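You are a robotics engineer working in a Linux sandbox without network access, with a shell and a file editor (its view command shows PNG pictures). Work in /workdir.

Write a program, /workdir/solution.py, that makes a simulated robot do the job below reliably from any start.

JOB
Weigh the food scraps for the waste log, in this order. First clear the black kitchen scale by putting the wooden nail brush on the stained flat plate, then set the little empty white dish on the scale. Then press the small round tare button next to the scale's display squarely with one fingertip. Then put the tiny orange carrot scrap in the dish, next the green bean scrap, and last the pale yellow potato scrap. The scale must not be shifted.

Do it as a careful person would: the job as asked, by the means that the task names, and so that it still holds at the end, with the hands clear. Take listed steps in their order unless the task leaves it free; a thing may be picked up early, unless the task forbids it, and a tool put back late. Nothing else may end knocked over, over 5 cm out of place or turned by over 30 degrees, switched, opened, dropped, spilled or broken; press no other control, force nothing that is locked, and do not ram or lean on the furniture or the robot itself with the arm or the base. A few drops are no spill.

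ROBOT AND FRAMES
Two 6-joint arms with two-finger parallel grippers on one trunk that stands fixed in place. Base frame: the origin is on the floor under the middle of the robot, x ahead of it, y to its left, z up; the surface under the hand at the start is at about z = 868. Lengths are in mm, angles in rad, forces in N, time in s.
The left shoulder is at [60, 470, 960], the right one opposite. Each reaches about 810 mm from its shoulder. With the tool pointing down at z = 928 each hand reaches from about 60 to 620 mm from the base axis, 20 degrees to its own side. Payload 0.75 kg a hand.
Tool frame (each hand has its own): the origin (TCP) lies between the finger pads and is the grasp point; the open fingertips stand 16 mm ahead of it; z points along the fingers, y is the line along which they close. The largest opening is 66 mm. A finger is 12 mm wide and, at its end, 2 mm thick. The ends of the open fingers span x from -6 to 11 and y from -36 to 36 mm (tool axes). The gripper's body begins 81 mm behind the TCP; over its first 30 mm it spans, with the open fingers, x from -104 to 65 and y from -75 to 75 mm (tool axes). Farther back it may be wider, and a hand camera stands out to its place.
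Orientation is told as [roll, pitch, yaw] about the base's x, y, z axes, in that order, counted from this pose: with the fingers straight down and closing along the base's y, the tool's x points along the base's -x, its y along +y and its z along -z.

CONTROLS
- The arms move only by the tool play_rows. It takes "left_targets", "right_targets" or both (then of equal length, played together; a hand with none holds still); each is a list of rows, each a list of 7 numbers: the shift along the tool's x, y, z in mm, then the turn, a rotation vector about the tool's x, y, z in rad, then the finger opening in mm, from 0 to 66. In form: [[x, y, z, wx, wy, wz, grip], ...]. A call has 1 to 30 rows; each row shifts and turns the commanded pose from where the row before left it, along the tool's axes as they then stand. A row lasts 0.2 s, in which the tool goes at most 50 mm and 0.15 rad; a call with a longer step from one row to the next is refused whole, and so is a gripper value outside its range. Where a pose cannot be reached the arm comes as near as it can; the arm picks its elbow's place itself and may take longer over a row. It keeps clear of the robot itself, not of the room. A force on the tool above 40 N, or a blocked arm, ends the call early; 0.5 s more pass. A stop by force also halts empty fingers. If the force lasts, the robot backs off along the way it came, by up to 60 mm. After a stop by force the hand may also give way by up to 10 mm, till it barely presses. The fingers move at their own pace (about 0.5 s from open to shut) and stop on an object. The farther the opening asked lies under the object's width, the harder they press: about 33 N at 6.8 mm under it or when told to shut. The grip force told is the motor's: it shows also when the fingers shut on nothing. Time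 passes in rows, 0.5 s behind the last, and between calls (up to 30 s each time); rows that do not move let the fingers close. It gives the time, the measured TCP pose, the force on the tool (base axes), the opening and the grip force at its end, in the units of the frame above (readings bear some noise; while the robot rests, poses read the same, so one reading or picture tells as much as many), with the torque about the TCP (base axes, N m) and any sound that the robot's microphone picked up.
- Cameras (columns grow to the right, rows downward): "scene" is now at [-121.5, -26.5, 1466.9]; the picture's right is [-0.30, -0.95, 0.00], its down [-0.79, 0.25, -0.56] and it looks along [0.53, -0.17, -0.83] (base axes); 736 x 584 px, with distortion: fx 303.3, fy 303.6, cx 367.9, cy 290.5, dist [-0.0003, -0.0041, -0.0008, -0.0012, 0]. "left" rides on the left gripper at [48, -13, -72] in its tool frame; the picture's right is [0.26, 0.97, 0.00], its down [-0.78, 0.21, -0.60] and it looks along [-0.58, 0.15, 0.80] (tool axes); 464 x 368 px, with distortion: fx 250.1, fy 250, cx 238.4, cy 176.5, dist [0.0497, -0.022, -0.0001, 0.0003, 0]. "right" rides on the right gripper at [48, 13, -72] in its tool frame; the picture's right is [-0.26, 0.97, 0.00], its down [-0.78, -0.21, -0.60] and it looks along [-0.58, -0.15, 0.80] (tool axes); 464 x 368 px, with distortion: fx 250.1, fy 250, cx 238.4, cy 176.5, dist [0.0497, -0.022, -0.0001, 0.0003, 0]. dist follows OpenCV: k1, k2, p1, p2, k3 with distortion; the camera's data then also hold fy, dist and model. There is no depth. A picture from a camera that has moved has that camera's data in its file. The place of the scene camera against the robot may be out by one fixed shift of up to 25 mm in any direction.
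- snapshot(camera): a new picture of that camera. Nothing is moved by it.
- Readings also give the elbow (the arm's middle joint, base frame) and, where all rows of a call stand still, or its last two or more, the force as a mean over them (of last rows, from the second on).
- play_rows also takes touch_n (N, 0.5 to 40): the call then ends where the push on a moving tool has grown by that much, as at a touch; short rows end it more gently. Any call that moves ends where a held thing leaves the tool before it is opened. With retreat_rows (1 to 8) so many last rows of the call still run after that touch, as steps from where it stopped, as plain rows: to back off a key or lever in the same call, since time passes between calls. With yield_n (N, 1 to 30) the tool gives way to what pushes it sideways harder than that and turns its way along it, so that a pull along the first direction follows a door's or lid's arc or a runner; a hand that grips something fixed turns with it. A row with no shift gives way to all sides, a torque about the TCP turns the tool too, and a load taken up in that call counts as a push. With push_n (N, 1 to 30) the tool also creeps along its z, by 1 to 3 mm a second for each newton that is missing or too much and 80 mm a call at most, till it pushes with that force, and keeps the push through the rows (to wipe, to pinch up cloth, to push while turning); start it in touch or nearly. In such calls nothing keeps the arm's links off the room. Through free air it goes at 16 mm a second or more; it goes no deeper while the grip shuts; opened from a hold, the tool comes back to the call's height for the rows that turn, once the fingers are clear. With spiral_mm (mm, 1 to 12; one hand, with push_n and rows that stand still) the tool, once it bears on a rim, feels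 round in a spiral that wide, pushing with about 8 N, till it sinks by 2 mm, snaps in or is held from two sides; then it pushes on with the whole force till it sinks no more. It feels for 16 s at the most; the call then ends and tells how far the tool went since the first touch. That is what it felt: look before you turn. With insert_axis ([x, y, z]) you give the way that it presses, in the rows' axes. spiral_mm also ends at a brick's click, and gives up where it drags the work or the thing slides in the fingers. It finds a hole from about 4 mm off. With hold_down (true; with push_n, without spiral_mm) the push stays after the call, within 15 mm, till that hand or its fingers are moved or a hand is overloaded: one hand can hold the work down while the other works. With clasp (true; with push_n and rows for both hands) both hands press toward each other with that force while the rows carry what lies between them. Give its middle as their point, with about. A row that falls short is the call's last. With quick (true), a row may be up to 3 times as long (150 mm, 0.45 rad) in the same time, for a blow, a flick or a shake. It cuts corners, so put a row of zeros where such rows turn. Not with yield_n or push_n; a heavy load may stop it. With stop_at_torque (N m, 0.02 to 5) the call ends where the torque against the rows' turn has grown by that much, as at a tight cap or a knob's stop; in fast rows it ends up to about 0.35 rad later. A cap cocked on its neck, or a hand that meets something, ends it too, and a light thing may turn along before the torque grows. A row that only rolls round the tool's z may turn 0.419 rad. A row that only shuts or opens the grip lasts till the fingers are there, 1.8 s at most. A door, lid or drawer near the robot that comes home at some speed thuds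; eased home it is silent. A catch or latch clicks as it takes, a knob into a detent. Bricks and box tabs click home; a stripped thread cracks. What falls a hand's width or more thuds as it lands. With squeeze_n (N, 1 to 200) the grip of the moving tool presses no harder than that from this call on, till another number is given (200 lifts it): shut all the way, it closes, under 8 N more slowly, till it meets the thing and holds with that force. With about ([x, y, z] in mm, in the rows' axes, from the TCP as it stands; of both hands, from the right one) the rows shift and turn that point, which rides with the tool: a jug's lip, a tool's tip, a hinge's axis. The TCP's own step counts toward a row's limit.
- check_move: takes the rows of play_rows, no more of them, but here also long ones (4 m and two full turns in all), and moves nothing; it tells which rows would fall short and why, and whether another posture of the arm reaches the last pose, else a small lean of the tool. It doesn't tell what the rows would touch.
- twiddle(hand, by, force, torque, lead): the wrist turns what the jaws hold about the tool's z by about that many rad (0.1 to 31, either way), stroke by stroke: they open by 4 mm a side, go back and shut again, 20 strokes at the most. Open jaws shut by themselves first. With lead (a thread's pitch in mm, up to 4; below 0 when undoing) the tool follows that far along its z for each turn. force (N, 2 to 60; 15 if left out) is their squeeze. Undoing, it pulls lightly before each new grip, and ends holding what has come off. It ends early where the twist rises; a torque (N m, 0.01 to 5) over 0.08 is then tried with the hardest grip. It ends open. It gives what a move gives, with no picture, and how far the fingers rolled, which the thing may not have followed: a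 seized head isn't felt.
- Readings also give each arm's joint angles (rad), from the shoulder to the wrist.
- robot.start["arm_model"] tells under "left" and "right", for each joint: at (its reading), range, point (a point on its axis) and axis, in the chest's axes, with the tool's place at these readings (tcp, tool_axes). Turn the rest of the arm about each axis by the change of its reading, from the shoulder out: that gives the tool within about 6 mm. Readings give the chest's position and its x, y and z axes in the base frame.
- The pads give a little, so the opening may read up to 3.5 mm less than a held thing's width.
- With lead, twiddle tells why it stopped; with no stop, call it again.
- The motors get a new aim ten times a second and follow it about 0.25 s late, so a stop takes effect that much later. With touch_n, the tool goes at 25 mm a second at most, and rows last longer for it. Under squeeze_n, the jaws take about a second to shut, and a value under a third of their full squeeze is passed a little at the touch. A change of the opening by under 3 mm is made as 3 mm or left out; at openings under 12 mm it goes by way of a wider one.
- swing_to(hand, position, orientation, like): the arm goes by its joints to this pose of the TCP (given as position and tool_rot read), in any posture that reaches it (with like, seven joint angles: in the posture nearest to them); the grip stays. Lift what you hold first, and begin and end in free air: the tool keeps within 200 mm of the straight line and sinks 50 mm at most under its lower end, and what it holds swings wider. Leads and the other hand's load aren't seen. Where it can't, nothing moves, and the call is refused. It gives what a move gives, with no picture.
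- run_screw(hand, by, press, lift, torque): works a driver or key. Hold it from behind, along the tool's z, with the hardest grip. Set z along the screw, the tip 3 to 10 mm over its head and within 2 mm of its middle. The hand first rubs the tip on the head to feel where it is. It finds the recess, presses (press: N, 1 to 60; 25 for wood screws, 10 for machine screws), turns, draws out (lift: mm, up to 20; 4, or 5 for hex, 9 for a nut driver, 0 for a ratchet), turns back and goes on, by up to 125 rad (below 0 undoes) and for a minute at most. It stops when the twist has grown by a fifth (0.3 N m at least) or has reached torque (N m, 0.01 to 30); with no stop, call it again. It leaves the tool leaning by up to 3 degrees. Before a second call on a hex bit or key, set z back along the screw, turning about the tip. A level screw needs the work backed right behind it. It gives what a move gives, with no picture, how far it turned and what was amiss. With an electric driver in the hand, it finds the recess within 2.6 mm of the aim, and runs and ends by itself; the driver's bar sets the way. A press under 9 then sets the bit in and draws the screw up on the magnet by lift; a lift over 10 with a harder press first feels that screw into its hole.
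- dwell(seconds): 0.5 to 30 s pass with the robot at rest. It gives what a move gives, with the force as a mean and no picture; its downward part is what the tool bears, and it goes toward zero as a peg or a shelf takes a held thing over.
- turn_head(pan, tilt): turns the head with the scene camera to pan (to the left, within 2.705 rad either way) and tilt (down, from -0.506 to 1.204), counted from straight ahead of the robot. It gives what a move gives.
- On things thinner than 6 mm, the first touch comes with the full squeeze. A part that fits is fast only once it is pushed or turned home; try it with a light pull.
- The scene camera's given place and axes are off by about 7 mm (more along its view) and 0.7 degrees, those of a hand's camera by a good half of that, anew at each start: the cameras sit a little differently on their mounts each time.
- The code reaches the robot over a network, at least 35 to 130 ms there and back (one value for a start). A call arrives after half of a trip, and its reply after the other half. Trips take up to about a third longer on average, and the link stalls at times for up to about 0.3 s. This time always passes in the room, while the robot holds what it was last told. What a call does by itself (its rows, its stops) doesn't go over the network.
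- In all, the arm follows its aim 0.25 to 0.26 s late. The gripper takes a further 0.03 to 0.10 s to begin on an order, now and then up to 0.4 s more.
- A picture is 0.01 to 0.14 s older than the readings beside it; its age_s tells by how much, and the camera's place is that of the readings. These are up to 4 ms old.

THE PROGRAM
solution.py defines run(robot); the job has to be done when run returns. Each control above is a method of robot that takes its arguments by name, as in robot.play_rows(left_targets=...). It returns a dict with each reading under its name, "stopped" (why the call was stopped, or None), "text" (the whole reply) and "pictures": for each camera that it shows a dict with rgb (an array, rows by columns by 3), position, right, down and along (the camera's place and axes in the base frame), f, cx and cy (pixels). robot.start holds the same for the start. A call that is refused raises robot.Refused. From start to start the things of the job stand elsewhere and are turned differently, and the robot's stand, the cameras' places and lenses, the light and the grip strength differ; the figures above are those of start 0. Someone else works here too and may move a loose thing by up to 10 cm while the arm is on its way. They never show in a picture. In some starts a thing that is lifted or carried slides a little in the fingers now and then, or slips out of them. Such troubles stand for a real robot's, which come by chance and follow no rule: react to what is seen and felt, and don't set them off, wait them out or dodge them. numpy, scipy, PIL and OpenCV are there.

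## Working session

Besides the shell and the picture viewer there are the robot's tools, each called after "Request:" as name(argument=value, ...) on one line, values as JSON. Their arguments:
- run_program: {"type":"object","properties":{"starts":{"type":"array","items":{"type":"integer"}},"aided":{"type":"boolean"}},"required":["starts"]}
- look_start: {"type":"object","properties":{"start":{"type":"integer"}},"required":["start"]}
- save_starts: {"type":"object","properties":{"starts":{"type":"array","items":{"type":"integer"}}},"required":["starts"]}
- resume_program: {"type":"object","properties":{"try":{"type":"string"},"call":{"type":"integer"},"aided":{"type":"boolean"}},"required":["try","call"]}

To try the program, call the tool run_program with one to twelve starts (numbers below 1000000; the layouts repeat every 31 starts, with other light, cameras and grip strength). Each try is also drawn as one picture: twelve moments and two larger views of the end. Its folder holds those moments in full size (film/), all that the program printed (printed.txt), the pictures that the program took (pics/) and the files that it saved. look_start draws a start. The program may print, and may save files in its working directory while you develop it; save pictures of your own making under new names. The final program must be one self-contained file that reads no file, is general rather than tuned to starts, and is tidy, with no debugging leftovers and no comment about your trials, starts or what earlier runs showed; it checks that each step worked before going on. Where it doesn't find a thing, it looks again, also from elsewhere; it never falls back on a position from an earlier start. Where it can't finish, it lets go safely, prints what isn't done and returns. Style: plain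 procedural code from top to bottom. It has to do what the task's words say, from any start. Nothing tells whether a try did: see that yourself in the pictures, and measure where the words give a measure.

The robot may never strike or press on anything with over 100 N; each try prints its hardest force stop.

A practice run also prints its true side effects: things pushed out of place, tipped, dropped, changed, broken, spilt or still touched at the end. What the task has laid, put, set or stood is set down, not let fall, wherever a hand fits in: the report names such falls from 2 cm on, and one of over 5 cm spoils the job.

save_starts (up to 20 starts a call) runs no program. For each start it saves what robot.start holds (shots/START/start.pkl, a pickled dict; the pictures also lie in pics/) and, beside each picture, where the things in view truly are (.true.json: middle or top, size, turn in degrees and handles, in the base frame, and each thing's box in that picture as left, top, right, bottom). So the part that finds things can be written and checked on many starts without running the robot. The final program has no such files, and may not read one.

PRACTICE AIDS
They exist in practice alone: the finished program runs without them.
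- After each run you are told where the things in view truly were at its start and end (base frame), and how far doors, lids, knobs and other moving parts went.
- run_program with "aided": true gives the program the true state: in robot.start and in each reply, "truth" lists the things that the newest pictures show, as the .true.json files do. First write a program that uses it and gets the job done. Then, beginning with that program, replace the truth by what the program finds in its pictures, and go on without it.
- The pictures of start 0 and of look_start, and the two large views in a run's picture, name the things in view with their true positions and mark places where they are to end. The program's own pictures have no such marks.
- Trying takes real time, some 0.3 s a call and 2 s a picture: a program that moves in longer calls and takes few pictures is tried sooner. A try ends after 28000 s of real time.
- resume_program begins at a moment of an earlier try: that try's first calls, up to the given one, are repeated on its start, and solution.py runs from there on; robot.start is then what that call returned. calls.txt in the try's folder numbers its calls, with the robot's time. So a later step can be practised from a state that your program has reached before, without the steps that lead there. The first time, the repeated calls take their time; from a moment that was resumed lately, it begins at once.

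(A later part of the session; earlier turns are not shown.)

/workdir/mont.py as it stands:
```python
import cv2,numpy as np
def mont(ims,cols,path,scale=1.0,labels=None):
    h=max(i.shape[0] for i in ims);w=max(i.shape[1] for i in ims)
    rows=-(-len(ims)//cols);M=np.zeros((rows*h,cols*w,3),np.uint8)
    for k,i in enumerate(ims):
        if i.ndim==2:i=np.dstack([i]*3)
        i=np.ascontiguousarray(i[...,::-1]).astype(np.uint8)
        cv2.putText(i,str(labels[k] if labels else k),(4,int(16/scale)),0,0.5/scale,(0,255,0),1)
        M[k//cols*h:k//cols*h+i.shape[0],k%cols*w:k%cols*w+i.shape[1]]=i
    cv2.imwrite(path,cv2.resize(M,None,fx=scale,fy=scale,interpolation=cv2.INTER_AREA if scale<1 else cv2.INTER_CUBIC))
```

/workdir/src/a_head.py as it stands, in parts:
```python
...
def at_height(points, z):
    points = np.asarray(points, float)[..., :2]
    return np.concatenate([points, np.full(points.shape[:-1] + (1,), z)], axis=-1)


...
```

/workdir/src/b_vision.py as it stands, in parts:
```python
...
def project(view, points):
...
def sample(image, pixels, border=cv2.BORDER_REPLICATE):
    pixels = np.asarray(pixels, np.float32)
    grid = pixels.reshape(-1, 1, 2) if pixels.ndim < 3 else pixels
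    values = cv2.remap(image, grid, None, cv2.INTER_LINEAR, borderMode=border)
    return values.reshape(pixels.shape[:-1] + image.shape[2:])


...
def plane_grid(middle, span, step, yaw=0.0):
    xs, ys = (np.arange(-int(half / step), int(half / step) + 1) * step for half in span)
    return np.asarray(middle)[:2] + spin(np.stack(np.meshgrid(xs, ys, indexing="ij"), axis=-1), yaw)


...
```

```bash
cd /workdir && cat src/d_job.py
```

```text
# ---------------------------------------------------------------- the map of the counter

def on_scale(job, offset):
    return job.scale.place + spin(offset, job.scale.yaw)


def foot_at(job, place):
    """The height of what a thing at this place would rest on."""
    if job.dish is not None and distance(place, job.dish.place) < DISH_RADIUS - 3:
        return job.dish.foot + DISH_FLOOR
    if (np.abs(spin(place - job.scale.place, -job.scale.yaw)) < [SCALE_LENGTH / 2, SCALE_WIDTH / 2]).all():
        return SCALE_TOP
    if job.plate is not None and distance(place, job.plate.place) < PLATE_RADIUS:
        return COUNTER_Z + PLATE_FLOOR
    return COUNTER_Z


def scene_view(job):
    picture = job.robot.snapshot(camera="scene")["pictures"]["scene"]
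    view = corrected(make_view(picture, *camera_pose(picture)), np.zeros(3), job.scene_shift)
    keep(view, 'scene')  #DBG
    return view


def map_scale(job):
    """Finds the scale, whose known size also corrects the scene camera's height."""
    for pan, tilt in ((0.0, 0.9), (0.3, 0.8), (-0.3, 0.8), (0.0, 1.1)):
        job.robot.turn_head(pan=pan, tilt=tilt)
        job.scale = find_outline(scene_view(job), SCALE, COUNTER_Z, WORK_MIDDLE, WORK_SPAN,
                                 np.radians(np.arange(-60, 61, 3)), height_doubt=20.0)
        if job.scale is not None:
            job.scene_shift = job.scale.rise * UP
            log('scale', job.scale.place, np.degrees(job.scale.yaw), job.scale.rise, job.scale.quality)  #DBG
            anchor(job)  #DBG
            return
    raise Trouble("the scale was not found")


def look_from(arm, place, height, back, yaw=None):
    """Brings the hand's camera over the counter so that it sees the place ahead of the fingertips."""
    yaw = 0.5 * outward(arm, place) if yaw is None else yaw
    axes = tool_axes(yaw)
    travel(arm, within_reach(arm, at_height(place[:2] - back * heading(yaw), COUNTER_Z + height), axes), axes)
    return hand_view(arm)


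def calibrate_camera(job, arm):
    """Finds how the hand's camera sits on its mount, from the fingers against the bright counter."""
    side = np.sign(arm.shoulder[1])
    best = 0.0
    for ahead, aside, height in ((30, 230, 130), (90, 200, 110), (0, 290, 110), (120, 270, 150)):
        place = job.scale.place + [ahead, side * aside]
        travel(arm, within_reach(arm, at_height(place, COUNTER_Z + height), tool_axes(0.0)), tool_axes(0.0))
        picture = arm.robot.snapshot(camera=arm.hand)["pictures"][arm.hand]
        view, quality = fit_mount(make_view(picture, *arm.told_mount), arm.width)
        log('mount', arm.hand, quality, view.position - arm.told_mount[0], np.degrees(turn_vector(view.axes @ arm.told_mount[1].T)))  #DBG
        if quality > best:
            best, arm.mount = quality, (view.position, view.axes)
        if best > 0.85:
            break
    if best < 0.5:
        raise Trouble(f"the {arm.hand} camera does not show its fingers clearly")


def adopt(arm, fit, shift=(0.0, 0.0)):
    """Takes over the lean and height that an outline's fit has shown for this arm."""
    arm.lean = arm.lean + turn(-outward(arm, tool_pose(arm)[0]) * UP) @ fit.lean
    arm.shift = arm.shift + [shift[0], shift[1], fit.rise]
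    log('adopt', arm.hand, 'q %.2f share %.2f' % (fit.quality, fit.share), 'lean', np.degrees(arm.lean), 'shift', arm.shift, 'vs truth', arm.shift + TRUE['offset'], 'dyaw', np.degrees(fit.yaw))  #DBG


def register(job, arm):
    """Ties the arm to the map by a look at the scale."""
    for height, back, turned in ((190, 75, 0.0), (160, 60, 0.5), (210, 100, -0.5), (170, 40, 1.0)):
        yaw = outward(arm, job.scale.place)
        view = look_from(arm, job.scale.place, height, back, (0.5 + turned) * yaw)
        fit = find_outline(view, SCALE, COUNTER_Z, job.scale.place, 70,
                           job.scale.yaw + np.radians(np.arange(-8, 9, 2)), 0.06, 10.0)
        if fit is not None and fit.share > 0.4:
            adopt(arm, fit, job.scale.place - fit.place)
            return
    raise Trouble(f"the {arm.hand} camera does not find the scale")


def search(job, find, what):
    """Looks for a thing with the scene camera, then with the arms out of the way, then with the hands."""
    found = find(scene_view(job))
    if found is None:
        for arm in job.arms:
            park(arm)
        found = find(scene_view(job))
    if found is not None:
        return found
    for aside in (-220, 220, 0, -400, 400):
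        for ahead in (30, 170):
            place = job.scale.place + [ahead, aside]
            arm = min(job.arms, key=lambda arm: distance(arm.shoulder, place))
            make_room(job, arm)
            found = find(look_from(arm, place, 210, 70))
            if found is not None:
                return found
    raise Trouble(f"the {what} was not found")


def make_room(job, arm):
    for other in job.arms:
        if other is not arm:
            park(other)


def spot_plate(job, view):
    return find_outline(view, PLATE, COUNTER_Z, WORK_MIDDLE, WORK_SPAN, lean_doubt=0.004)


def spot_dish(job, view):
    dish = find_outline(view, DISH, COUNTER_Z, WORK_MIDDLE, WORK_SPAN, lean_doubt=0.004)
    if dish is not None and (np.abs(spin(dish.place - job.scale.place, -job.scale.yaw))
                             < [SCALE_LENGTH / 2, SCALE_WIDTH / 2]).all():
        return find_outline(view, DISH, SCALE_TOP, dish.place, 40, lean_doubt=0.004)
    return dish


def spot_brush(job, view, middle=WORK_MIDDLE, span=WORK_SPAN):
    return find_brush(view, lambda place: foot_at(job, place), middle, span)


def spot_scraps(job, view, middle=WORK_MIDDLE, span=WORK_SPAN):
    """The scraps in a view, leaving out the plate with its stains."""
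    return [scrap for scrap in find_scraps(view, lambda place: foot_at(job, place), middle, span)
            if distance(scrap.place, job.plate.place) > PLATE_RADIUS]


def spot_scrap(job, view, kind, middle=WORK_MIDDLE, span=WORK_SPAN):
    return next((scrap for scrap in spot_scraps(job, view, middle, span) if scrap.kind == kind), None)


# ---------------------------------------------------------------- room for the hand

def hand_points(opening):
    """Points on the fingers, the camera and the underside of the gripper's body, in tool axes."""
    points = []
    for back in np.arange(0, 81, 8.0):
        taper = min(back, 55)
        inner, outer = 0.1 * taper, 2.5 + 0.5 * taper
        front, rear = 9 + (0.2 * back if back < 36 else 19), -2 - 0.36 * taper
        for side in (-1, 1):
            points += [[x, side * (opening / 2 + y), TIP[2] - back]
                       for x in (rear, (rear + front) / 2, front) for y in (inner, (inner + outer) / 2, outer)]
    points += [[x, y, -62] for x in (36, 65) for y in (-25, 0, 25)]
    points += [[x, y, -81] for x in (-40, 0, 40) for y in np.linspace(-75, 75, 7)]
    points += [[x, y, -90] for x in (-104, -70) for y in (-25, 0, 25)]
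    return np.array(points)


def clearance(job, position, axes, opening, posts=(), scale=True):
    """The gap between the hand at a pose and the scale, the timer and posts (place, radius, top)."""
    points = position + hand_points(opening) @ axes.T
    posts = list(posts) + ([] if job.timer is None else [(job.timer, TIMER_RADIUS, COUNTER_Z + TIMER_HEIGHT)])
    beside = [(distance(points, place) - radius, top) for place, radius, top in posts]
    if scale:
        local = np.abs(spin(points[:, :2] - job.scale.place, -job.scale.yaw)) - [SCALE_LENGTH / 2, SCALE_WIDTH / 2]
        beside.append((local.max(axis=1), SCALE_TOP))
    return min((np.maximum(gap, points[:, 2] - top).min() for gap, top in beside), default=100.0)


# ---------------------------------------------------------------- the brush goes on the plate

def brush_grip(brush, yaw, slant, off_middle):
    """The tool's pose on the brush's back, slanted along its length so as to reach the far plate."""
    place = brush.place - off_middle * heading(yaw)
    return at_height(place, brush.foot + BRUSH_HEIGHT - 3), tool_axes(yaw, slant * heading(yaw))


def brush_on_plate(arm, plate, short):
    yaw = outward(arm, plate.place)
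    return SimpleNamespace(place=plate.place - short * heading(yaw), yaw=yaw, foot=COUNTER_Z + PLATE_FLOOR)


def plan_brush(job, brush):
    """The arm and the least slant with which both the brush and the plate are in reach."""
    for slant, off_middle, short in ([(angle, 4, 0) for angle in np.radians([15, 20, 25, 30, 35])]
                                     + [(np.radians(40), 8 + 2 * k, 3 * k) for k in range(6)]
                                     + [(np.radians(44), 20, 15 + 5 * k) for k in range(5)]):
        plans = []
        for arm in job.arms:
            way = outward(arm, brush.place)
            yaw = way + wrap(brush.yaw - way, np.pi)
            goal = brush_on_plate(arm, job.plate, short)
            poses = brush_grip(brush, yaw, slant, off_middle), brush_grip(goal, goal.yaw, slant, off_middle)
            spare = min(spare_reach(arm, position + 30 * UP, axes) for position, axes in poses)
            plans.append(SimpleNamespace(arm=arm, yaw=yaw, slant=slant, off_middle=off_middle, spare=spare))
        plan = max(plans, key=lambda plan: plan.spare)
        if plan.spare > 0:
            return plan
    raise Trouble("the brush or the plate is out of reach")


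def holds_brush(arm):
    return BRUSH_WIDTH - 8 < arm.width < BRUSH_WIDTH + 6


def take_brush(job, plan, brush):
    arm = plan.arm
    set_jaws(arm, OPEN)
    position, axes = brush_grip(brush, plan.yaw, plan.slant, plan.off_middle)
    travel(arm, position - 85 * axes[:, 2], axes)
    for back in (45, 0):
        seen = spot_brush(job, hand_view(arm), brush.place, 60)
        log('brush seen', seen and (err('nail brush', seen.place), np.degrees(seen.yaw), seen.miss))  #DBG
        if seen is None or distance(seen.place, brush.place) > 30 or abs(wrap(seen.yaw - plan.yaw, np.pi)) > 0.35:
            return False
        brush = seen
        position, axes = brush_grip(brush, plan.yaw + wrap(brush.yaw - plan.yaw, np.pi), plan.slant, plan.off_middle)
        if not move(arm, position - back * axes[:, 2], axes, 15.0, within=2.5):
            return False
    hand_view(arm)  #DBG
    set_jaws(arm, 0.0, 25.0)
    log('brush grip', arm.width)  #DBG
    plan.grip_height = tool_pose(arm)[0][2] - brush.foot
    return holds_brush(arm)


def put_brush(job, plan):
    arm = plan.arm
    carry_z = SCALE_TOP + 24 + plan.grip_height
    if not (rise(arm, carry_z, 12.0) and holds_brush(arm)):
        return
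    hand_view(arm); scene_view(job)  #DBG
    goal = brush_on_plate(arm, job.plate, 0)
    position, axes = brush_grip(goal, goal.yaw, plan.slant, plan.off_middle)
    position = within_reach(arm, at_height(position, carry_z), axes)
    if not (move(arm, position, axes, 20.0, within=4.0) and holds_brush(arm)):
        return
    hand_view(arm); scene_view(job)  #DBG
    rest_z = goal.foot + plan.grip_height
    if move(arm, at_height(position, rest_z + 14), axes, 8.0):
        if feel_down(arm, rest_z - 14, 2.0):
            ease_off(arm)
    hand_view(arm)  #DBG


def let_go(arm, opening, back=60.0):
    """Opens the jaws and draws the fingers straight back."""
    set_jaws(arm, opening)
    position, axes = tool_pose(arm)
    move(arm, position - back * axes[:, 2] + 5 * UP, axes, 15.0)


def clear_scale(job):
    for _ in range(7):
        job.plate = search(job, lambda view: spot_plate(job, view), "plate")
        brush = search(job, lambda view: spot_brush(job, view), "brush")
        log('plate', err('used plate', job.plate.place), 'brush', err('nail brush', brush.place))  #DBG
        if distance(brush.place, job.plate.place) < 45:
            return
        plan = plan_brush(job, brush)
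        log('brush plan', plan.arm.hand, np.degrees([plan.yaw, plan.slant]), plan.off_middle, plan.spare)  #DBG
        make_room(job, plan.arm)
        if take_brush(job, plan, brush):
            put_brush(job, plan)
        let_go(plan.arm, OPEN)
        park(plan.arm)
    raise Trouble("the brush does not stay on the plate")


# ---------------------------------------------------------------- the dish goes on the scale

DISH_WALL_SLANT = np.radians(25)
DISH_JAWS = 34.0


def dish_grip(place, foot, way, hand_side):
    """The tool's pose astride the dish's wall, pointing down the wall and along the direction way."""
    axes = tool_axes(way + hand_side * np.pi / 2, DISH_WALL_SLANT * heading(way))
    rim = at_height(place - (DISH_RADIUS - 1.5) * heading(way), foot + DISH_HEIGHT)
    return rim - axes @ [TIP[0], 0, 0], axes


def plan_dish(job, dish):
    """The arm, and the side of the rim, with the most reach and room to spare."""
    pan = on_scale(job, PAN_PLACE)
    plans = []
    for arm in job.arms:
        side = np.sign(arm.shoulder[1])
        position, axes = dish_grip(pan, SCALE_TOP, outward(arm, pan), side)
        spare = spare_reach(arm, position + 20 * UP, axes)
        for swing in np.radians([0, 20, -20, 40, -40, 60, -60]):
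            way = outward(arm, dish.place) + swing
            position, axes = dish_grip(dish.place, dish.foot, way, side)
            room = clearance(job, position, axes, DISH_JAWS, [(job.plate.place, PLATE_RADIUS, COUNTER_Z + PLATE_HEIGHT)])
            reach = min(spare, spare_reach(arm, position + 45 * UP, axes))
            plans.append(SimpleNamespace(arm=arm, way=way, side=side, reach=reach,
                                         merit=min(reach, 30) + 3 * min(room, 12) - 5 * abs(swing) + 0.02 * reach))
    plan = max(plans, key=lambda plan: plan.merit)
    if plan.reach < -20:
        raise Trouble("the dish or the scale is out of reach")
    return plan


def holds_dish(arm):
    return 0.7 < arm.width < 14


def take_dish(job, plan, dish):
    arm = plan.arm
    set_jaws(arm, DISH_JAWS)
    position, axes = dish_grip(dish.place, dish.foot, plan.way, plan.side)
    travel(arm, position - 85 * axes[:, 2], axes)
    for back in (40, 0):
        seen = find_outline(hand_view(arm), DISH, dish.foot, dish.place, 50, lean_doubt=0.04, height_doubt=8.0)
        log('dish seen', seen and (err('tablet dish', seen.place), seen.share))  #DBG
        if seen is None or distance(seen.place, dish.place) > 30:
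            return False
        dish = seen
        adopt(arm, dish)
        position, axes = dish_grip(dish.place, dish.foot, plan.way, plan.side)
        if not move(arm, position - back * axes[:, 2], axes, 12.0, within=1.5):
            return False
    hand_view(arm)  #DBG
    set_jaws(arm, 0.0, 200.0)
    log('dish grip', arm.width)  #DBG
    position, axes = tool_pose(arm)
    plan.hold = (position - at_height(dish.place, dish.foot), axes)
    return holds_dish(arm)


def dish_hold(plan):
    """Looks at the held dish and notes the tool's pose against it, as it would be with the dish level."""
    position, axes = tool_pose(plan.arm)
    swing = turn(wrap(yaw_and_slant(axes)[0] - yaw_and_slant(plan.hold[1])[0]) * UP)
    middle = position - swing @ plan.hold[0]
    view = corrected(hand_view(plan.arm), turn_vector(swing @ plan.hold[1] @ axes.T), np.zeros(3))
    seen = find_outline(view, DISH, middle[2], middle[:2], 20, lean_doubt=0.12, height_doubt=6.0)
    log('dish held', seen and (seen.place - middle[:2], np.degrees(seen.lean), seen.rise, seen.share, seen.quality), plan.arm.width, TRUE['now'].get('tablet dish'))  #DBG
    if seen is not None:
        plan.hold = (seen.view.pivot - at_height(seen.place, seen.foot), turn(seen.lean) @ swing @ plan.hold[1])
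    return seen is not None


def dish_pose(plan, place, foot):
    """The tool's pose that has the held dish level at this place and height."""
    swing = turn(wrap(outward(plan.arm, place) - bearing(-plan.hold[0])) * UP)
    return at_height(place, foot) + swing @ plan.hold[0], swing @ plan.hold[1]


def put_dish(job, plan):
    arm = plan.arm
    pan = on_scale(job, PAN_PLACE)
    if not (rise(arm, SCALE_TOP + 22 + plan.hold[0][2], 10.0) and holds_dish(arm)):
        return
    dish_hold(plan)
    if not (move(arm, *dish_pose(plan, pan, SCALE_TOP + 22), 18.0, within=3.0) and holds_dish(arm)):
        return
    dish_hold(plan)
    scene_view(job)  #DBG
    if move(arm, *dish_pose(plan, pan, SCALE_TOP + 10), 8.0):
        if feel_down(arm, SCALE_TOP + plan.hold[0][2] - 8):
            ease_off(arm)
    dish_hold(plan)  #DBG


def set_dish(job):
    for _ in range(7):
        job.dish = search(job, lambda view: spot_dish(job, view), "dish")
        log('dish', err('tablet dish', job.dish.place), job.dish.foot)  #DBG
        if distance(job.dish.place, on_scale(job, PAN_PLACE)) < 22:
            return
        plan = plan_dish(job, job.dish)
        log('dish plan', plan.arm.hand, np.degrees(plan.way), plan.reach)  #DBG
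        make_room(job, plan.arm)
        if take_dish(job, plan, job.dish):
            put_dish(job, plan)
        let_go(plan.arm, 22.0, 50.0)
        park(plan.arm)
    raise Trouble("the dish does not stay on the scale")
```

```bash
cd /workdir && cat src/e_rest.py src/z_debug.py build.py show.py; grep -E '^[01] ' runs/007_start3/log.txt | cut -c1-220
```

```text
def run(robot):
    job = SimpleNamespace(robot=robot, arms=[make_arm(robot, hand) for hand in ("left", "right")],
                          scene_shift=np.zeros(3), scale=None, plate=None, dish=None, timer=None)
    for arm in job.arms:
        park(arm)
    map_scale(job)
    job.timer = find_timer(scene_view(job))
    for arm in job.arms:
        calibrate_camera(job, arm)
        register(job, arm)
        park(arm)
    clear_scale(job)
    set_dish(job)


import pickle as _pickle, sys as _sys
np.set_printoptions(precision=1, suppress=True, linewidth=250)
TRUE = {'offset': np.zeros(3), 'now': {}, 'n': 0, 't': 0}
KEPT = []
def _fmt(a):
    if isinstance(a, (float, np.floating)): return '%.2f' % a
    if isinstance(a, tuple): return '(' + ' '.join(_fmt(x) for x in a) + ')'
    if isinstance(a, dict): return '%s tilt %s z %s' % (a.get('centre'), a.get('tilt'), a.get('foot_top_z'))
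    return str(a)
def log(*a, level=0, extra=''):
    extra = ' '.join(l for l in extra.split('\n') if not l.startswith(('t:', 'left_', 'right_', 'chest', 'head pan', 'right joints', 'left joints', 'truth', 'stopped in', 'stops so')))
    with open('log.txt', 'a') as f: f.write('%d #%d %.0fs ' % (level, TRUE['n'], TRUE['t']) + ' '.join(_fmt(x) for x in a) + ' ' + extra + '\n')
def keep(view, cam):
    fn = _sys._getframe(2).f_code.co_name
    if fn == 'look_from': fn = _sys._getframe(3).f_code.co_name
    d = {k: v for k, v in vars(view).items() if k != 'gray'}
    d.update(rgb=view.rgb.astype(np.uint8), free=view.free.astype(np.uint8), cam=cam, fn=fn, n=TRUE['n'], truth=dict(TRUE['now']), offset=TRUE['offset'].copy())
    KEPT.append(d); log('pic', len(KEPT) - 1, cam, fn, level=1)
def anchor(job):
    if 'kitchen scale' in TRUE['now']: TRUE['offset'][:2] = np.array(TRUE['now']['kitchen scale']['centre'][:2]) - job.scale.place
def err(name, place):
    t = TRUE['now'].get(name)
    return place if t is None else 'e' + str(place + TRUE['offset'][:2] - t['centre'][:2])
class _Proxy:
    def __init__(s, robot): s._r = robot; s.start = robot.start; s.Refused = robot.Refused; s._see(robot.start)
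    def _see(s, r):
        for t in r.get('truth', []): TRUE['now'][t['name']] = t
        TRUE['t'] = r.get('t', TRUE['t'])
    def __getattr__(s, name):
        def call(**kw):
            r = getattr(s._r, name)(**kw); TRUE['n'] += 1; s._see(r); return r
        return call
_run = run
def run(robot):
    try: _run(_Proxy(robot))
    except Exception:
        import traceback; log('CRASH', traceback.format_exc()); print(traceback.format_exc()[-600:])
    finally: _pickle.dump(KEPT, open('kept.pkl', 'wb'))
import sys,glob
s=''.join(open(f).read() for f in sorted(glob.glob('src/[a-y]_*.py')))
if 'final' in sys.argv: s=''.join(l for l in s.splitlines(True) if not l.rstrip().endswith('#DBG'))
else: s+=open('src/z_debug.py').read()
compile(s,'solution.py','exec');open('solution.py','w').write(s)
import sys,pickle,glob,numpy as np
from mont import mont
run=glob.glob(f'runs/*{sys.argv[1]}')[-1];K=pickle.load(open(run+'/kept.pkl','rb'))
sel=eval('list('+sys.argv[2]+')') if len(sys.argv)>2 else range(len(K));sc=float(sys.argv[3]) if len(sys.argv)>3 else .6
ims=[];lab=[]
for i in sel:
    if i>=len(K):continue
    k=K[i];im=k['rgb'].copy()
    if k['cam']=='scene': im=im[70:438,136:600]
    else:
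        import cv2
        e=cv2.morphologyEx(k['free'],cv2.MORPH_GRADIENT,np.ones((2,2)));im[e>0]=(0,120,255)
    ims.append(im);lab.append(f"{i} {k['fn']}")
mont(ims,max(1,min(len(ims),int(1900/464/sc))),'v/a.png',sc,lab)
1 #1 4s moved left [ 260.1  517.1 1120.2] err [ 0.   2.  -2.8] [-1.1  0.3  0.1] tries 1 
1 #2 8s moved right [ 260.1 -516.9 1120.2] err [-0.2 -1.8 -2.2] [ 1.1  0.2 -0. ] tries 1 
1 #4 9s pic 0 scene map_scale 
0 #4 9s scale [335.1  31.9] 0.37 -2.03 0.83 
1 #5 9s pic 1 scene run 
1 #6 14s moved left [365.1 261.9 998. ] err [-2.   1.3  0.2] [-0.4  0.3  0.3] tries 1 
0 #7 14s mount left 1.00 [ 1.1  2.  -1.2] [-0.3  0.2 -0.4] 
1 #8 17s moved left [ 269.4   68.2 1058. ] err [-1.3 -0.6 -0.1] [-0.1 -0.2  0.1] tries 1 
1 #9 17s pic 2 left register 
0 #9 17s adopt left q 0.99 share 0.77 lean [-2.4  0.4  0. ] shift [ 4.2 -3.4  3.1] vs truth [-0.9  3.7  3.1] dyaw 0.82 
1 #10 22s moved left [ 264.3  513.7 1123.3] err [-0.6  2.2 -3.4] [-1.1  0.2  0.2] tries 1 
1 #11 26s moved right [ 365.1 -198.1  998. ] err [-1.5 -0.1  1.1] [ 0.3  0.4 -0. ] tries 1 
0 #12 26s mount right 1.00 [-1.9  0.3 -2.2] [ 0.4 -0.1  0.3] 
1 #13 29s moved right [ 266.4  -15.4 1058. ] err [-0.6  0.3  0.6] [ 0.   0.2 -0. ] tries 1 
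1 #14 29s pic 3 right register 
0 #14 29s adopt right q 0.96 share 0.84 lean [ 2.4 -1.7  0. ] shift [ 1.4 -6.4  6.2] vs truth [-3.7  0.7  6.2] dyaw -0.33 
1 #15 34s moved right [ 261.5 -523.3 1126.4] err [ 1.3 -2.3 -4.4] [ 0.9  0.5 -0.1] tries 1 
1 #16 34s pic 4 scene search 
1 #17 34s pic 5 scene search 
0 #17 34s plate e[1.1 4.9] brush e[5.9 0.5] 
0 #17 34s brush plan left [-90.6  40. ] 14 0.21 
1 #19 41s moved left [359.7 101.1 982.1] err [-0.3 -0.2  0.2] [-0.   0.3  0. ] tries 1 
1 #20 41s pic 6 left take_brush 
0 #20 41s brush seen (e[-4.6 -3.3] 89.44 0.63) 
1 #21 44s moved left [348.9  71.5 951.5] err [-0.9  0.5  0.5] [-0.2 -0.1 -0. ] tries 1 
1 #22 44s pic 7 left take_brush 
0 #22 44s brush seen (e[-4.1 -4.2] 89.75 0.52) 
1 #23 46s moved left [349.   41.8 917. ] err [-0.2  0.3  0.5] [ 0.1  0.3 -0. ] tries 1 
1 #24 46s pic 8 left take_brush 
0 #25 48s brush grip 35.10 
1 #26 50s moved left [349.3  40.2 942.8] err [-0.7  0.3 -7.2] [0.5 0.5 0.1] tries 1 
1 #27 50s pic 9 left put_brush 
1 #28 50s pic 10 scene put_brush 
1 #30 57s moved left [633.6  65.7 942.8] err [ 0.3 -0.1 -3. ] [-0.2  0.6  0. ] tries 2 
1 #31 57s pic 11 left put_brush 
1 #32 57s pic 12 scene put_brush 
1 #33 59s moved left [633.6  65.7 923.8] err [0.2 0.2 0.2] [-0.1  0.2  0. ] tries 1 
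0 #40 65s touch left [634.2  64.7 919.3] steps [ 0.6  0.4  1.6  1.4  1.1 -0.  -0.4] push [1.6 1.6 2.  2.  3.2 3.2 1.7 3. ] 
1 #42 65s pic 13 left put_brush 
1 #44 69s moved left [602.1  87.4 970.9] err [ -0.7  -0.6 -15.5] [ 0.4  1.5 -0.1] tries 1 
1 #45 71s moved left [ 601.4   86.8 1018. ] err [ -0.8  -1.  -13.9] [0.4 1.2 0.1] tries 1 
1 #46 75s moved left [ 264.3  513.7 1123.3] err [0.  2.6 2.9] [-0.8 -1.  -0.1] tries 1 
1 #47 75s pic 14 scene search 
1 #48 75s pic 15 scene search 
0 #48 75s plate e[0.8 5. ] brush e[-0.8  1.2] 
1 #49 75s pic 16 scene search 
0 #49 75s dish e[-3.2 -2.3] 868.00 
0 #49 75s dish plan left -41.29 179.44 
1 #51 81s moved left [275.5 285.9 978. ] err [-1.6  0.4  1. ] [-0.3  0.1 -0. ] tries 1 
1 #52 82s moved left [275.5 285.9 974. ] err [-0.4 -0.2 -1.4] [-0.  -0.   0.3] tries 1 
1 #53 82s pic 17 left take_dish 
0 #53 82s dish seen (e[-0.1  0.8] 0.39) 
0 #53 82s adopt left q 0.88 share 0.39 lean [-1.7  0.7  0. ] shift [ 4.2 -3.4 -0. ] vs truth [-0.9  3.7 -0. ] dyaw -0.05 
1 #55 86s moved left [292.8 276.4 933.3] err [-0.1  0.7 -0.9] [-0.3  0.3 -0.1] tries 2 
1 #56 86s pic 18 left take_dish 
0 #56 86s dish seen None 
1 #58 90s moved left [277.6 291.2 983.1] err [-0.6 -0.   1.6] [-0.4  0.1 -0.1] tries 1 
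1 #59 91s moved left [ 277.   291.2 1018. ] err [-2.6  0.4  2.1] [-0.9  0.1  0.1] tries 1 
1 #60 95s moved left [ 264.3  513.7 1120.2] err [-0.6  0.1 -2.5] [-0.9  0.2  0.1] tries 1 
1 #61 95s pic 19 scene search 
0 #61 95s dish e[-3.4 -2.3] 868.00 
0 #61 95s dish plan left -41.32 179.34 
1 #63 102s moved left [275.3 285.9 978. ] err [-0.3 -0.4  1.2] [-0.6  0.1  0. ] tries 1 
1 #64 103s moved left [275.3 285.9 974. ] err [-1.4 -1.  -0.3] [-0.1  0.2  0.1] tries 1 
1 #65 103s pic 20 left take_dish 
0 #65 103s dish seen (e[0.2 1. ] 0.41) 
0 #65 103s adopt left q 0.88 share 0.41 lean [-1.8  0.9  0. ] shift [ 4.2 -3.4  1. ] vs truth [-0.9  3.7  1. ] dyaw 0.20 
1 #67 107s moved left [293.2 276.6 933.3] err [-0.2 -0.1 -0.2] [-0.2  0.3 -0.1] tries 2 
1 #68 107s pic 21 left take_dish 
0 #68 107s dish seen (e[-3.7 -2. ] 0.31) 
0 #68 107s adopt left q 0.82 share 0.31 lean [-2.1 -0.1  0. ] shift [ 4.2 -3.4 -2.9] vs truth [-0.9  3.7 -2.9] dyaw 0.12 
1 #72 114s moved left [302.  262.5 897. ] err [-0.7 -0.3  0.4] [-0.   0.3  0. ] tries 4 
1 #73 114s pic 22 left take_dish 
0 #74 115s dish grip 7.40 
1 #75 118s moved left [302.  261.5 938.4] err [-1.6  0.1 -1.3] [-0.1  0.3  0. ] tries 1 
1 #76 118s pic 23 left dish_hold 
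0 #76 118s dish held None 7.40 [345.0, 225.0, 921.0] tilt 2 z [903.0, 939.0] 
1 #77 122s moved left [318.2  84.4 938.4] err [-1.3  0.6 -1.4] [0.2 0.3 0.1] tries 1 
1 #78 122s pic 24 left dish_hold 
0 #78 122s dish held None 7.30 [353.0, 40.0, 921.0] tilt 2 z [902.0, 939.0] 
1 #79 122s pic 25 scene put_dish 
1 #80 125s moved left [318.2  84.4 926.4] err [-1.   0.1 -1.7] [0.3 0.3 0. ] tries 1 
0 #87 130s touch left [317.8  83.6 917.9] steps [1.  1.7 1.1 1.5 1.  0.3 0.2] push [6.2 6.6 6.4 6.1 6.7 6.1 6.9 7. ] 
1 #89 131s pic 26 left dish_hold 
0 #89 131s dish held None 7.30 [354.0, 39.0, 902.0] tilt 2 z [885.0, 919.0] 
1 #91 135s moved left [305.3 100.7 967.9] err [-0.1 -1.3 -2.5] [0.3 0.2 0.1] tries 1 
1 #92 137s moved left [ 305.2   99.4 1018. ] err [-0.9 -1.  -1.3] [-0.1  0.3  0.2] tries 1 
1 #93 141s moved left [ 264.3  513.7 1117.3] err [-1.8 -0.3 -2.9] [-1.3 -0.   0.2] tries 1 
1 #94 141s pic 27 scene search 
0 #94 141s dish e[1.4 0.9] 886.00 
```

```bash
cd /workdir && python3 show.py 007_start3 "range(2,28)" 0.75 && ls runs/007_start3 && cat shots/3/pics/*scene.true.json | head -80
```

```text
calls.txt
film
film.png
kept.pkl
log.txt
pics
printed.txt
solution.py
{"time_s": 0.0, "things": [{"name": "nail brush", "centre": [348.0, 39.0, 903.0], "size": [95.0, 36.0, 34.0], "yaw": -90.0, "tilt": 0, "foot_top_z": [886.0, 920.0], "box": [336, 301, 387, 324]}, {"name": "used plate", "centre": [647.0, 54.0, 878.0], "size": [200.0, 197.0, 20.0], "yaw": 19.0, "tilt": 0, "foot_top_z": [868.0, 888.0], "box": [320, 196, 402, 248]}, {"name": "tablet dish", "centre": [346.0, 227.0, 883.0], "size": [130.0, 128.0, 30.0], "yaw": 107.0, "tilt": 0, "foot_top_z": [868.0, 898.0], "box": [228, 289, 298, 344]}, {"name": "kitchen scale pan", "top": [348.0, 39.0, 886.0], "size": [146.0, 140.0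], "yaw": -90.0}, {"name": "kitchen scale tare button", "centre": [244.0, -16.0, 887.0], "handles": [[244.0, -16.0, 889.0]], "moves": "slides", "axis": [0.0, 0.0, -1.0], "now": -0.0, "shut_open": [0.0, 2.0], "box": [385, 362, 396, 371]}, {"name": "carrot scrap", "centre": [402.0, -182.0, 871.0], "size": [17.0, 11.0, 6.0], "yaw": -167.0, "tilt": 9, "foot_top_z": [867.0, 875.0], "box": [469, 301, 474, 308]}, {"name": "bean scrap", "centre": [315.0, -96.0, 871.0], "size": [17.0, 11.0, 6.0], "yaw": -33.0, "tilt": 14, "foot_top_z": [866.0, 875.0], "box": [429, 336, 436, 343]}, {"name": "potato scrap", "centre": [378.0, -250.0, 871.0], "size": [17.0, 11.0, 6.0], "yaw": 54.0, "tilt": 11, "foot_top_z": [866.0, 876.0], "box": [505, 311, 512, 318]}, {"name": "kitchen scale", "centre": [330.0, 39.0, 877.0], "size": [170.0, 220.0, 18.0], "yaw": -90.0, "tilt": 0, "foot_top_z": [868.0, 886.0], "box": [310, 284, 408, 381]}, {"name": "dial", "centre": [290.0, -241.0, 916.0], "moves": "turns", "axis": [0.0, 0.0, -1.0], "pivot": [290.0, -241.0, 907.0], "now": 0.0, "shut_open": [0.0, 355.0], "box": [500, 322, 539, 357]}, {"name": "kitchen timer", "centre": [290.0, -241.0, 885.0], "size": [62.0, 62.0, 34.0], "yaw": -90.0, "tilt": 0, "foot_top_z": [868.0, 902.0], "box": [496, 337, 534, 367]}, {"name": "top bench drawer unit drawer", "centre": [468.0, 300.0, 744.0], "handles": [[222.0, 300.0, 761.0]], "moves": "slides", "axis": [-1.0, 0.0, 0.0], "now": 0.0, "shut_open": [0.0, 475.0], "box": [113, 397, 370, 411]}]}
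```

View /workdir/v/a.png

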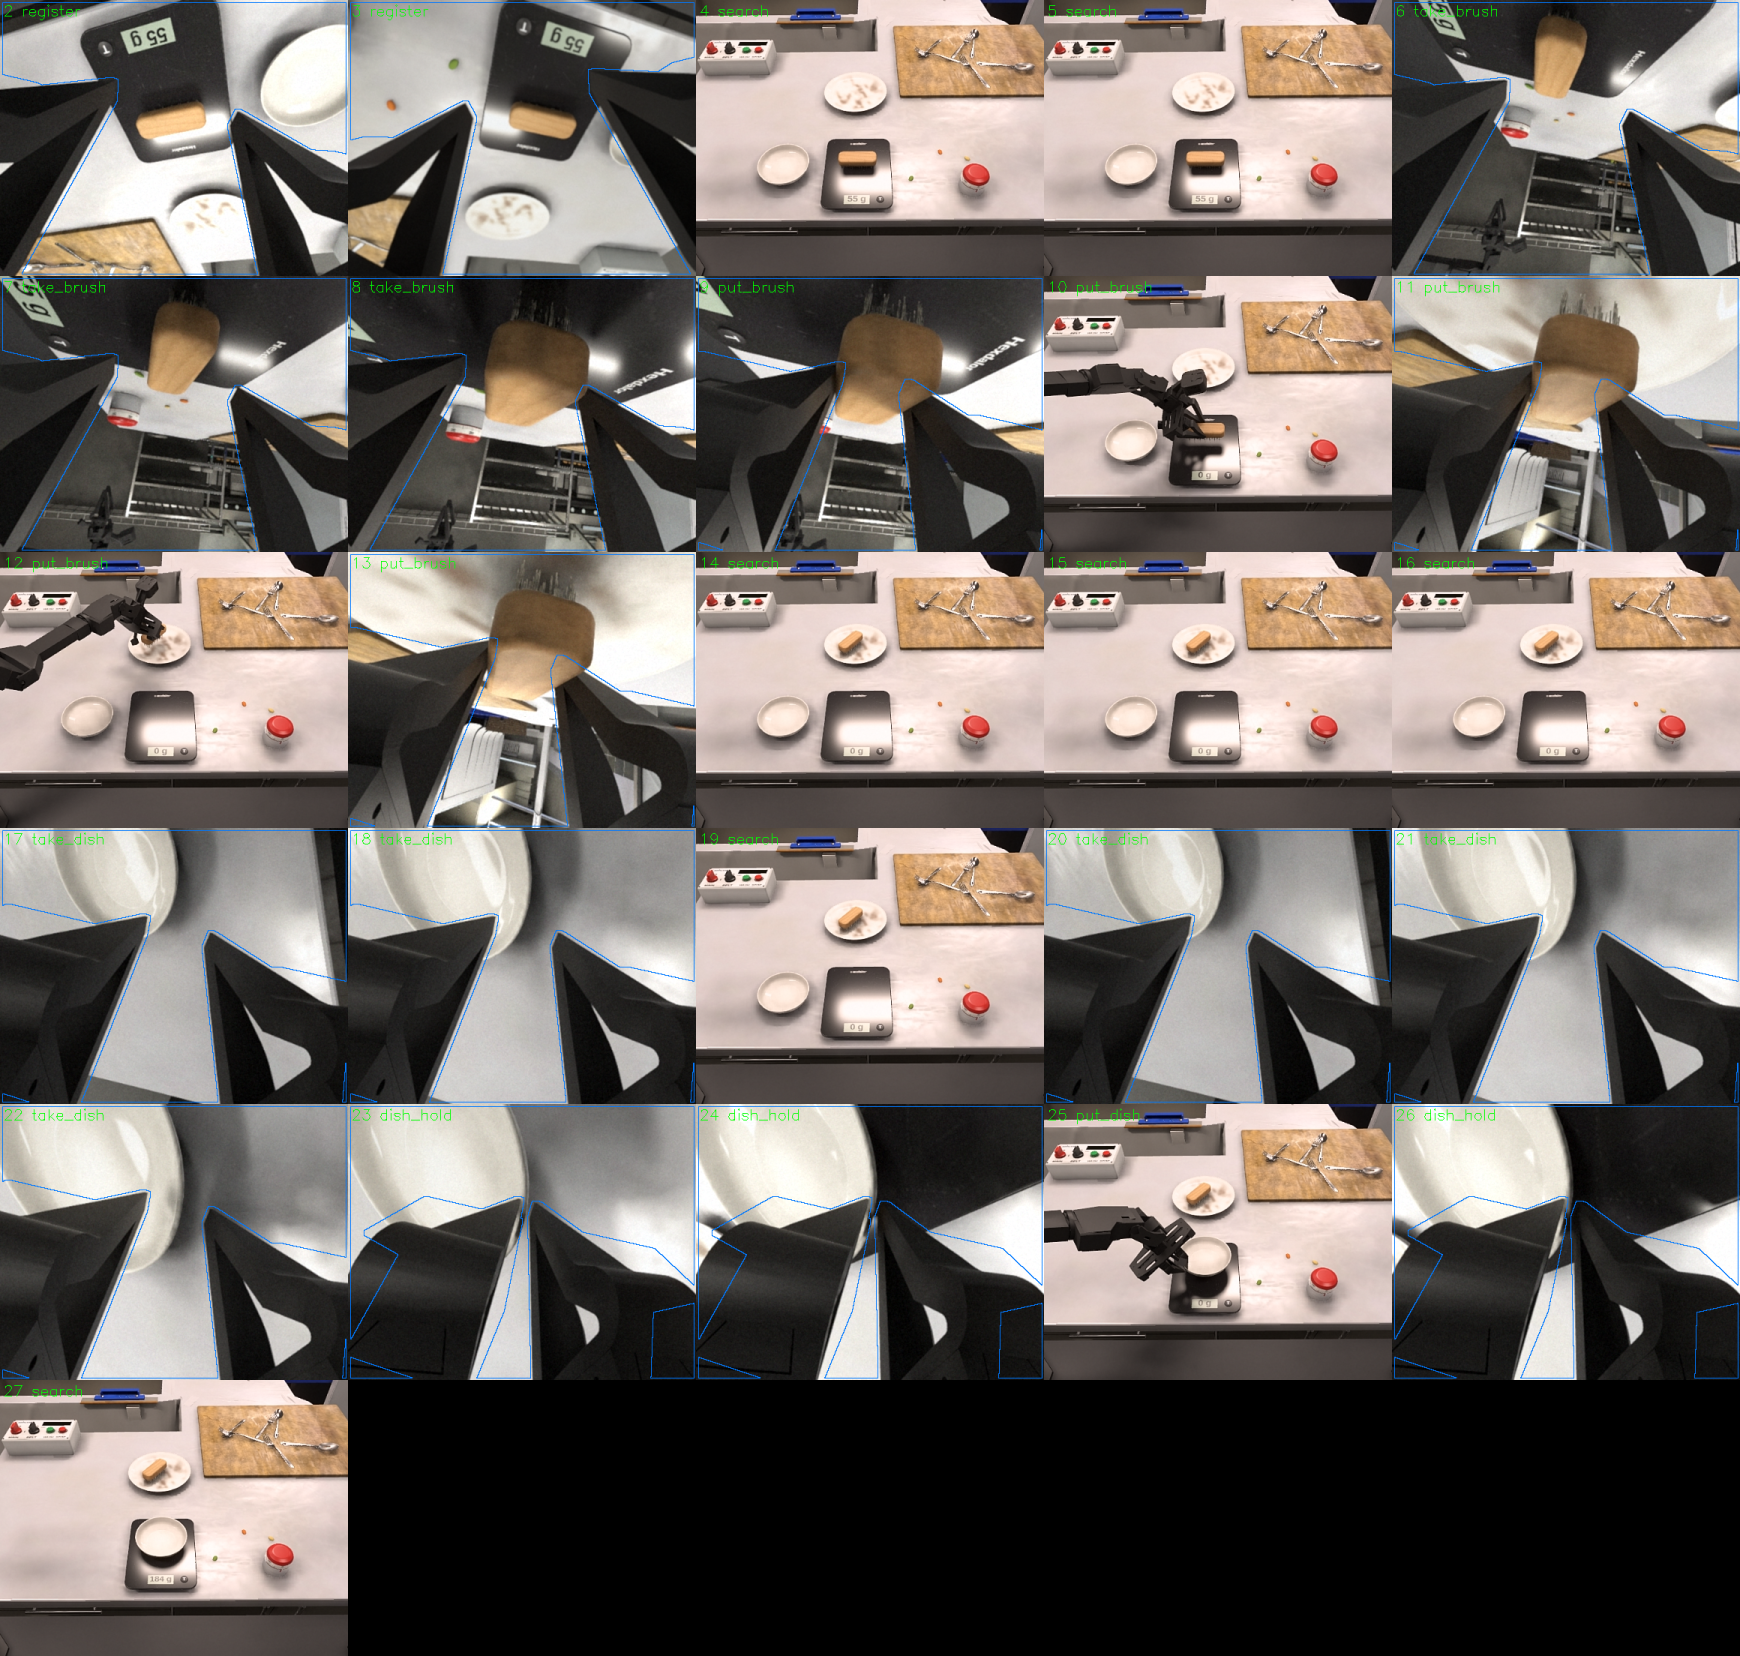

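```bash
cd /workdir && cat > tv.py <<'E'
import sys,pickle,glob,numpy as np,cv2
from types import SimpleNamespace
exec(''.join(open(f).read() for f in ['src/a_head.py','src/b_vision.py']))
def load(run):
    run=glob.glob(f'runs/*{run}')[-1];K=pickle.load(open(run+'/kept.pkl','rb'))
    out=[]
    for k in K:
        v=SimpleNamespace(**k);v.rgb=v.rgb.astype(np.float32);v.free=v.free.astype(np.float32);v.gray=cv2.GaussianBlur(v.rgb.mean(axis=2),(0,0),0.7);out.append(v)
    return out
E
cat > t1.py <<'E'
from tv import *
from mont import mont
K=load('007_start3');ims=[]
for i in (2,3,6,7,27,16):
    v=K[i]
    g=plane_grid(np.array([335.1,31.9])+[-86,-20],[35,70],0.33,0.006)[::-1,::-1]
    ims.append(sample(v.rgb,project(v,at_height(g,886))).astype(np.uint8))
mont(ims,3,'v/a.png',1.3,[str(i) for i in range(6)])
import pickle
s=pickle.load(open('shots/3/start.pkl','rb'));print(s['arm_model']['left']['range'],s['arm_model']['right']['range'])
E
python3 t1.py; cat dump2.py | head -30; cat mont.py
```

```text
[[-3.05433, 3.05433], [-1.81514, 1.22173], [0.0, 0.0], [0.03491, 3.10669], [-3.05433, 3.05433], [-1.8326, 2.19911], [-3.05433, 3.05433]] [[-3.05433, 3.05433], [-1.81514, 1.22173], [0.0, 0.0], [0.03491, 3.10669], [-3.05433, 3.05433], [-1.8326, 2.19911], [-3.05433, 3.05433]]
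import json,pickle,sys,numpy as np
def truth(s):
    T={}
    for c in ('scene','right','left'):
        for t in json.load(open(f'shots/{s}/pics/000_{c}.true.json'))['things']:
            T.setdefault(t['name'],t)
    return T
if __name__=='__main__':
  for s in range(33):
    d=pickle.load(open(f'shots/{s}/start.pkl','rb'))
    T=truth(s)
    f=lambda n:'%4d,%4d'%tuple(T[n]['centre'][:2]) if n in T else '   --    '
    print('%2d'%s,'br',f('nail brush'),'%4d'%T['nail brush']['yaw'],'pl',f('used plate'),'di',f('tablet dish'),'bt',f('kitchen scale tare button'),'c',f('carrot scrap'),'b',f('bean scrap'),'p',f('potato scrap'),'t',f('kitchen timer'),'f %d %d %d'%tuple(d['pictures'][c]['f'] for c in ('scene','left','right')), [n for n in T if n not in truth(0) and 'drawer' not in n])
import cv2,numpy as np
def mont(ims,cols,path,scale=1.0,labels=None):
    h=max(i.shape[0] for i in ims);w=max(i.shape[1] for i in ims)
    rows=-(-len(ims)//cols);M=np.zeros((rows*h,cols*w,3),np.uint8)
    for k,i in enumerate(ims):
        if i.ndim==2:i=np.dstack([i]*3)
        i=np.ascontiguousarray(i[...,::-1]).astype(np.uint8)
        cv2.putText(i,str(labels[k] if labels else k),(4,int(16/scale)),0,0.5/scale,(0,255,0),1)
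        M[k//cols*h:k//cols*h+i.shape[0],k%cols*w:k%cols*w+i.shape[1]]=i
    cv2.imwrite(path,cv2.resize(M,None,fx=scale,fy=scale,interpolation=cv2.INTER_AREA if scale<1 else cv2.INTER_CUBIC))
```

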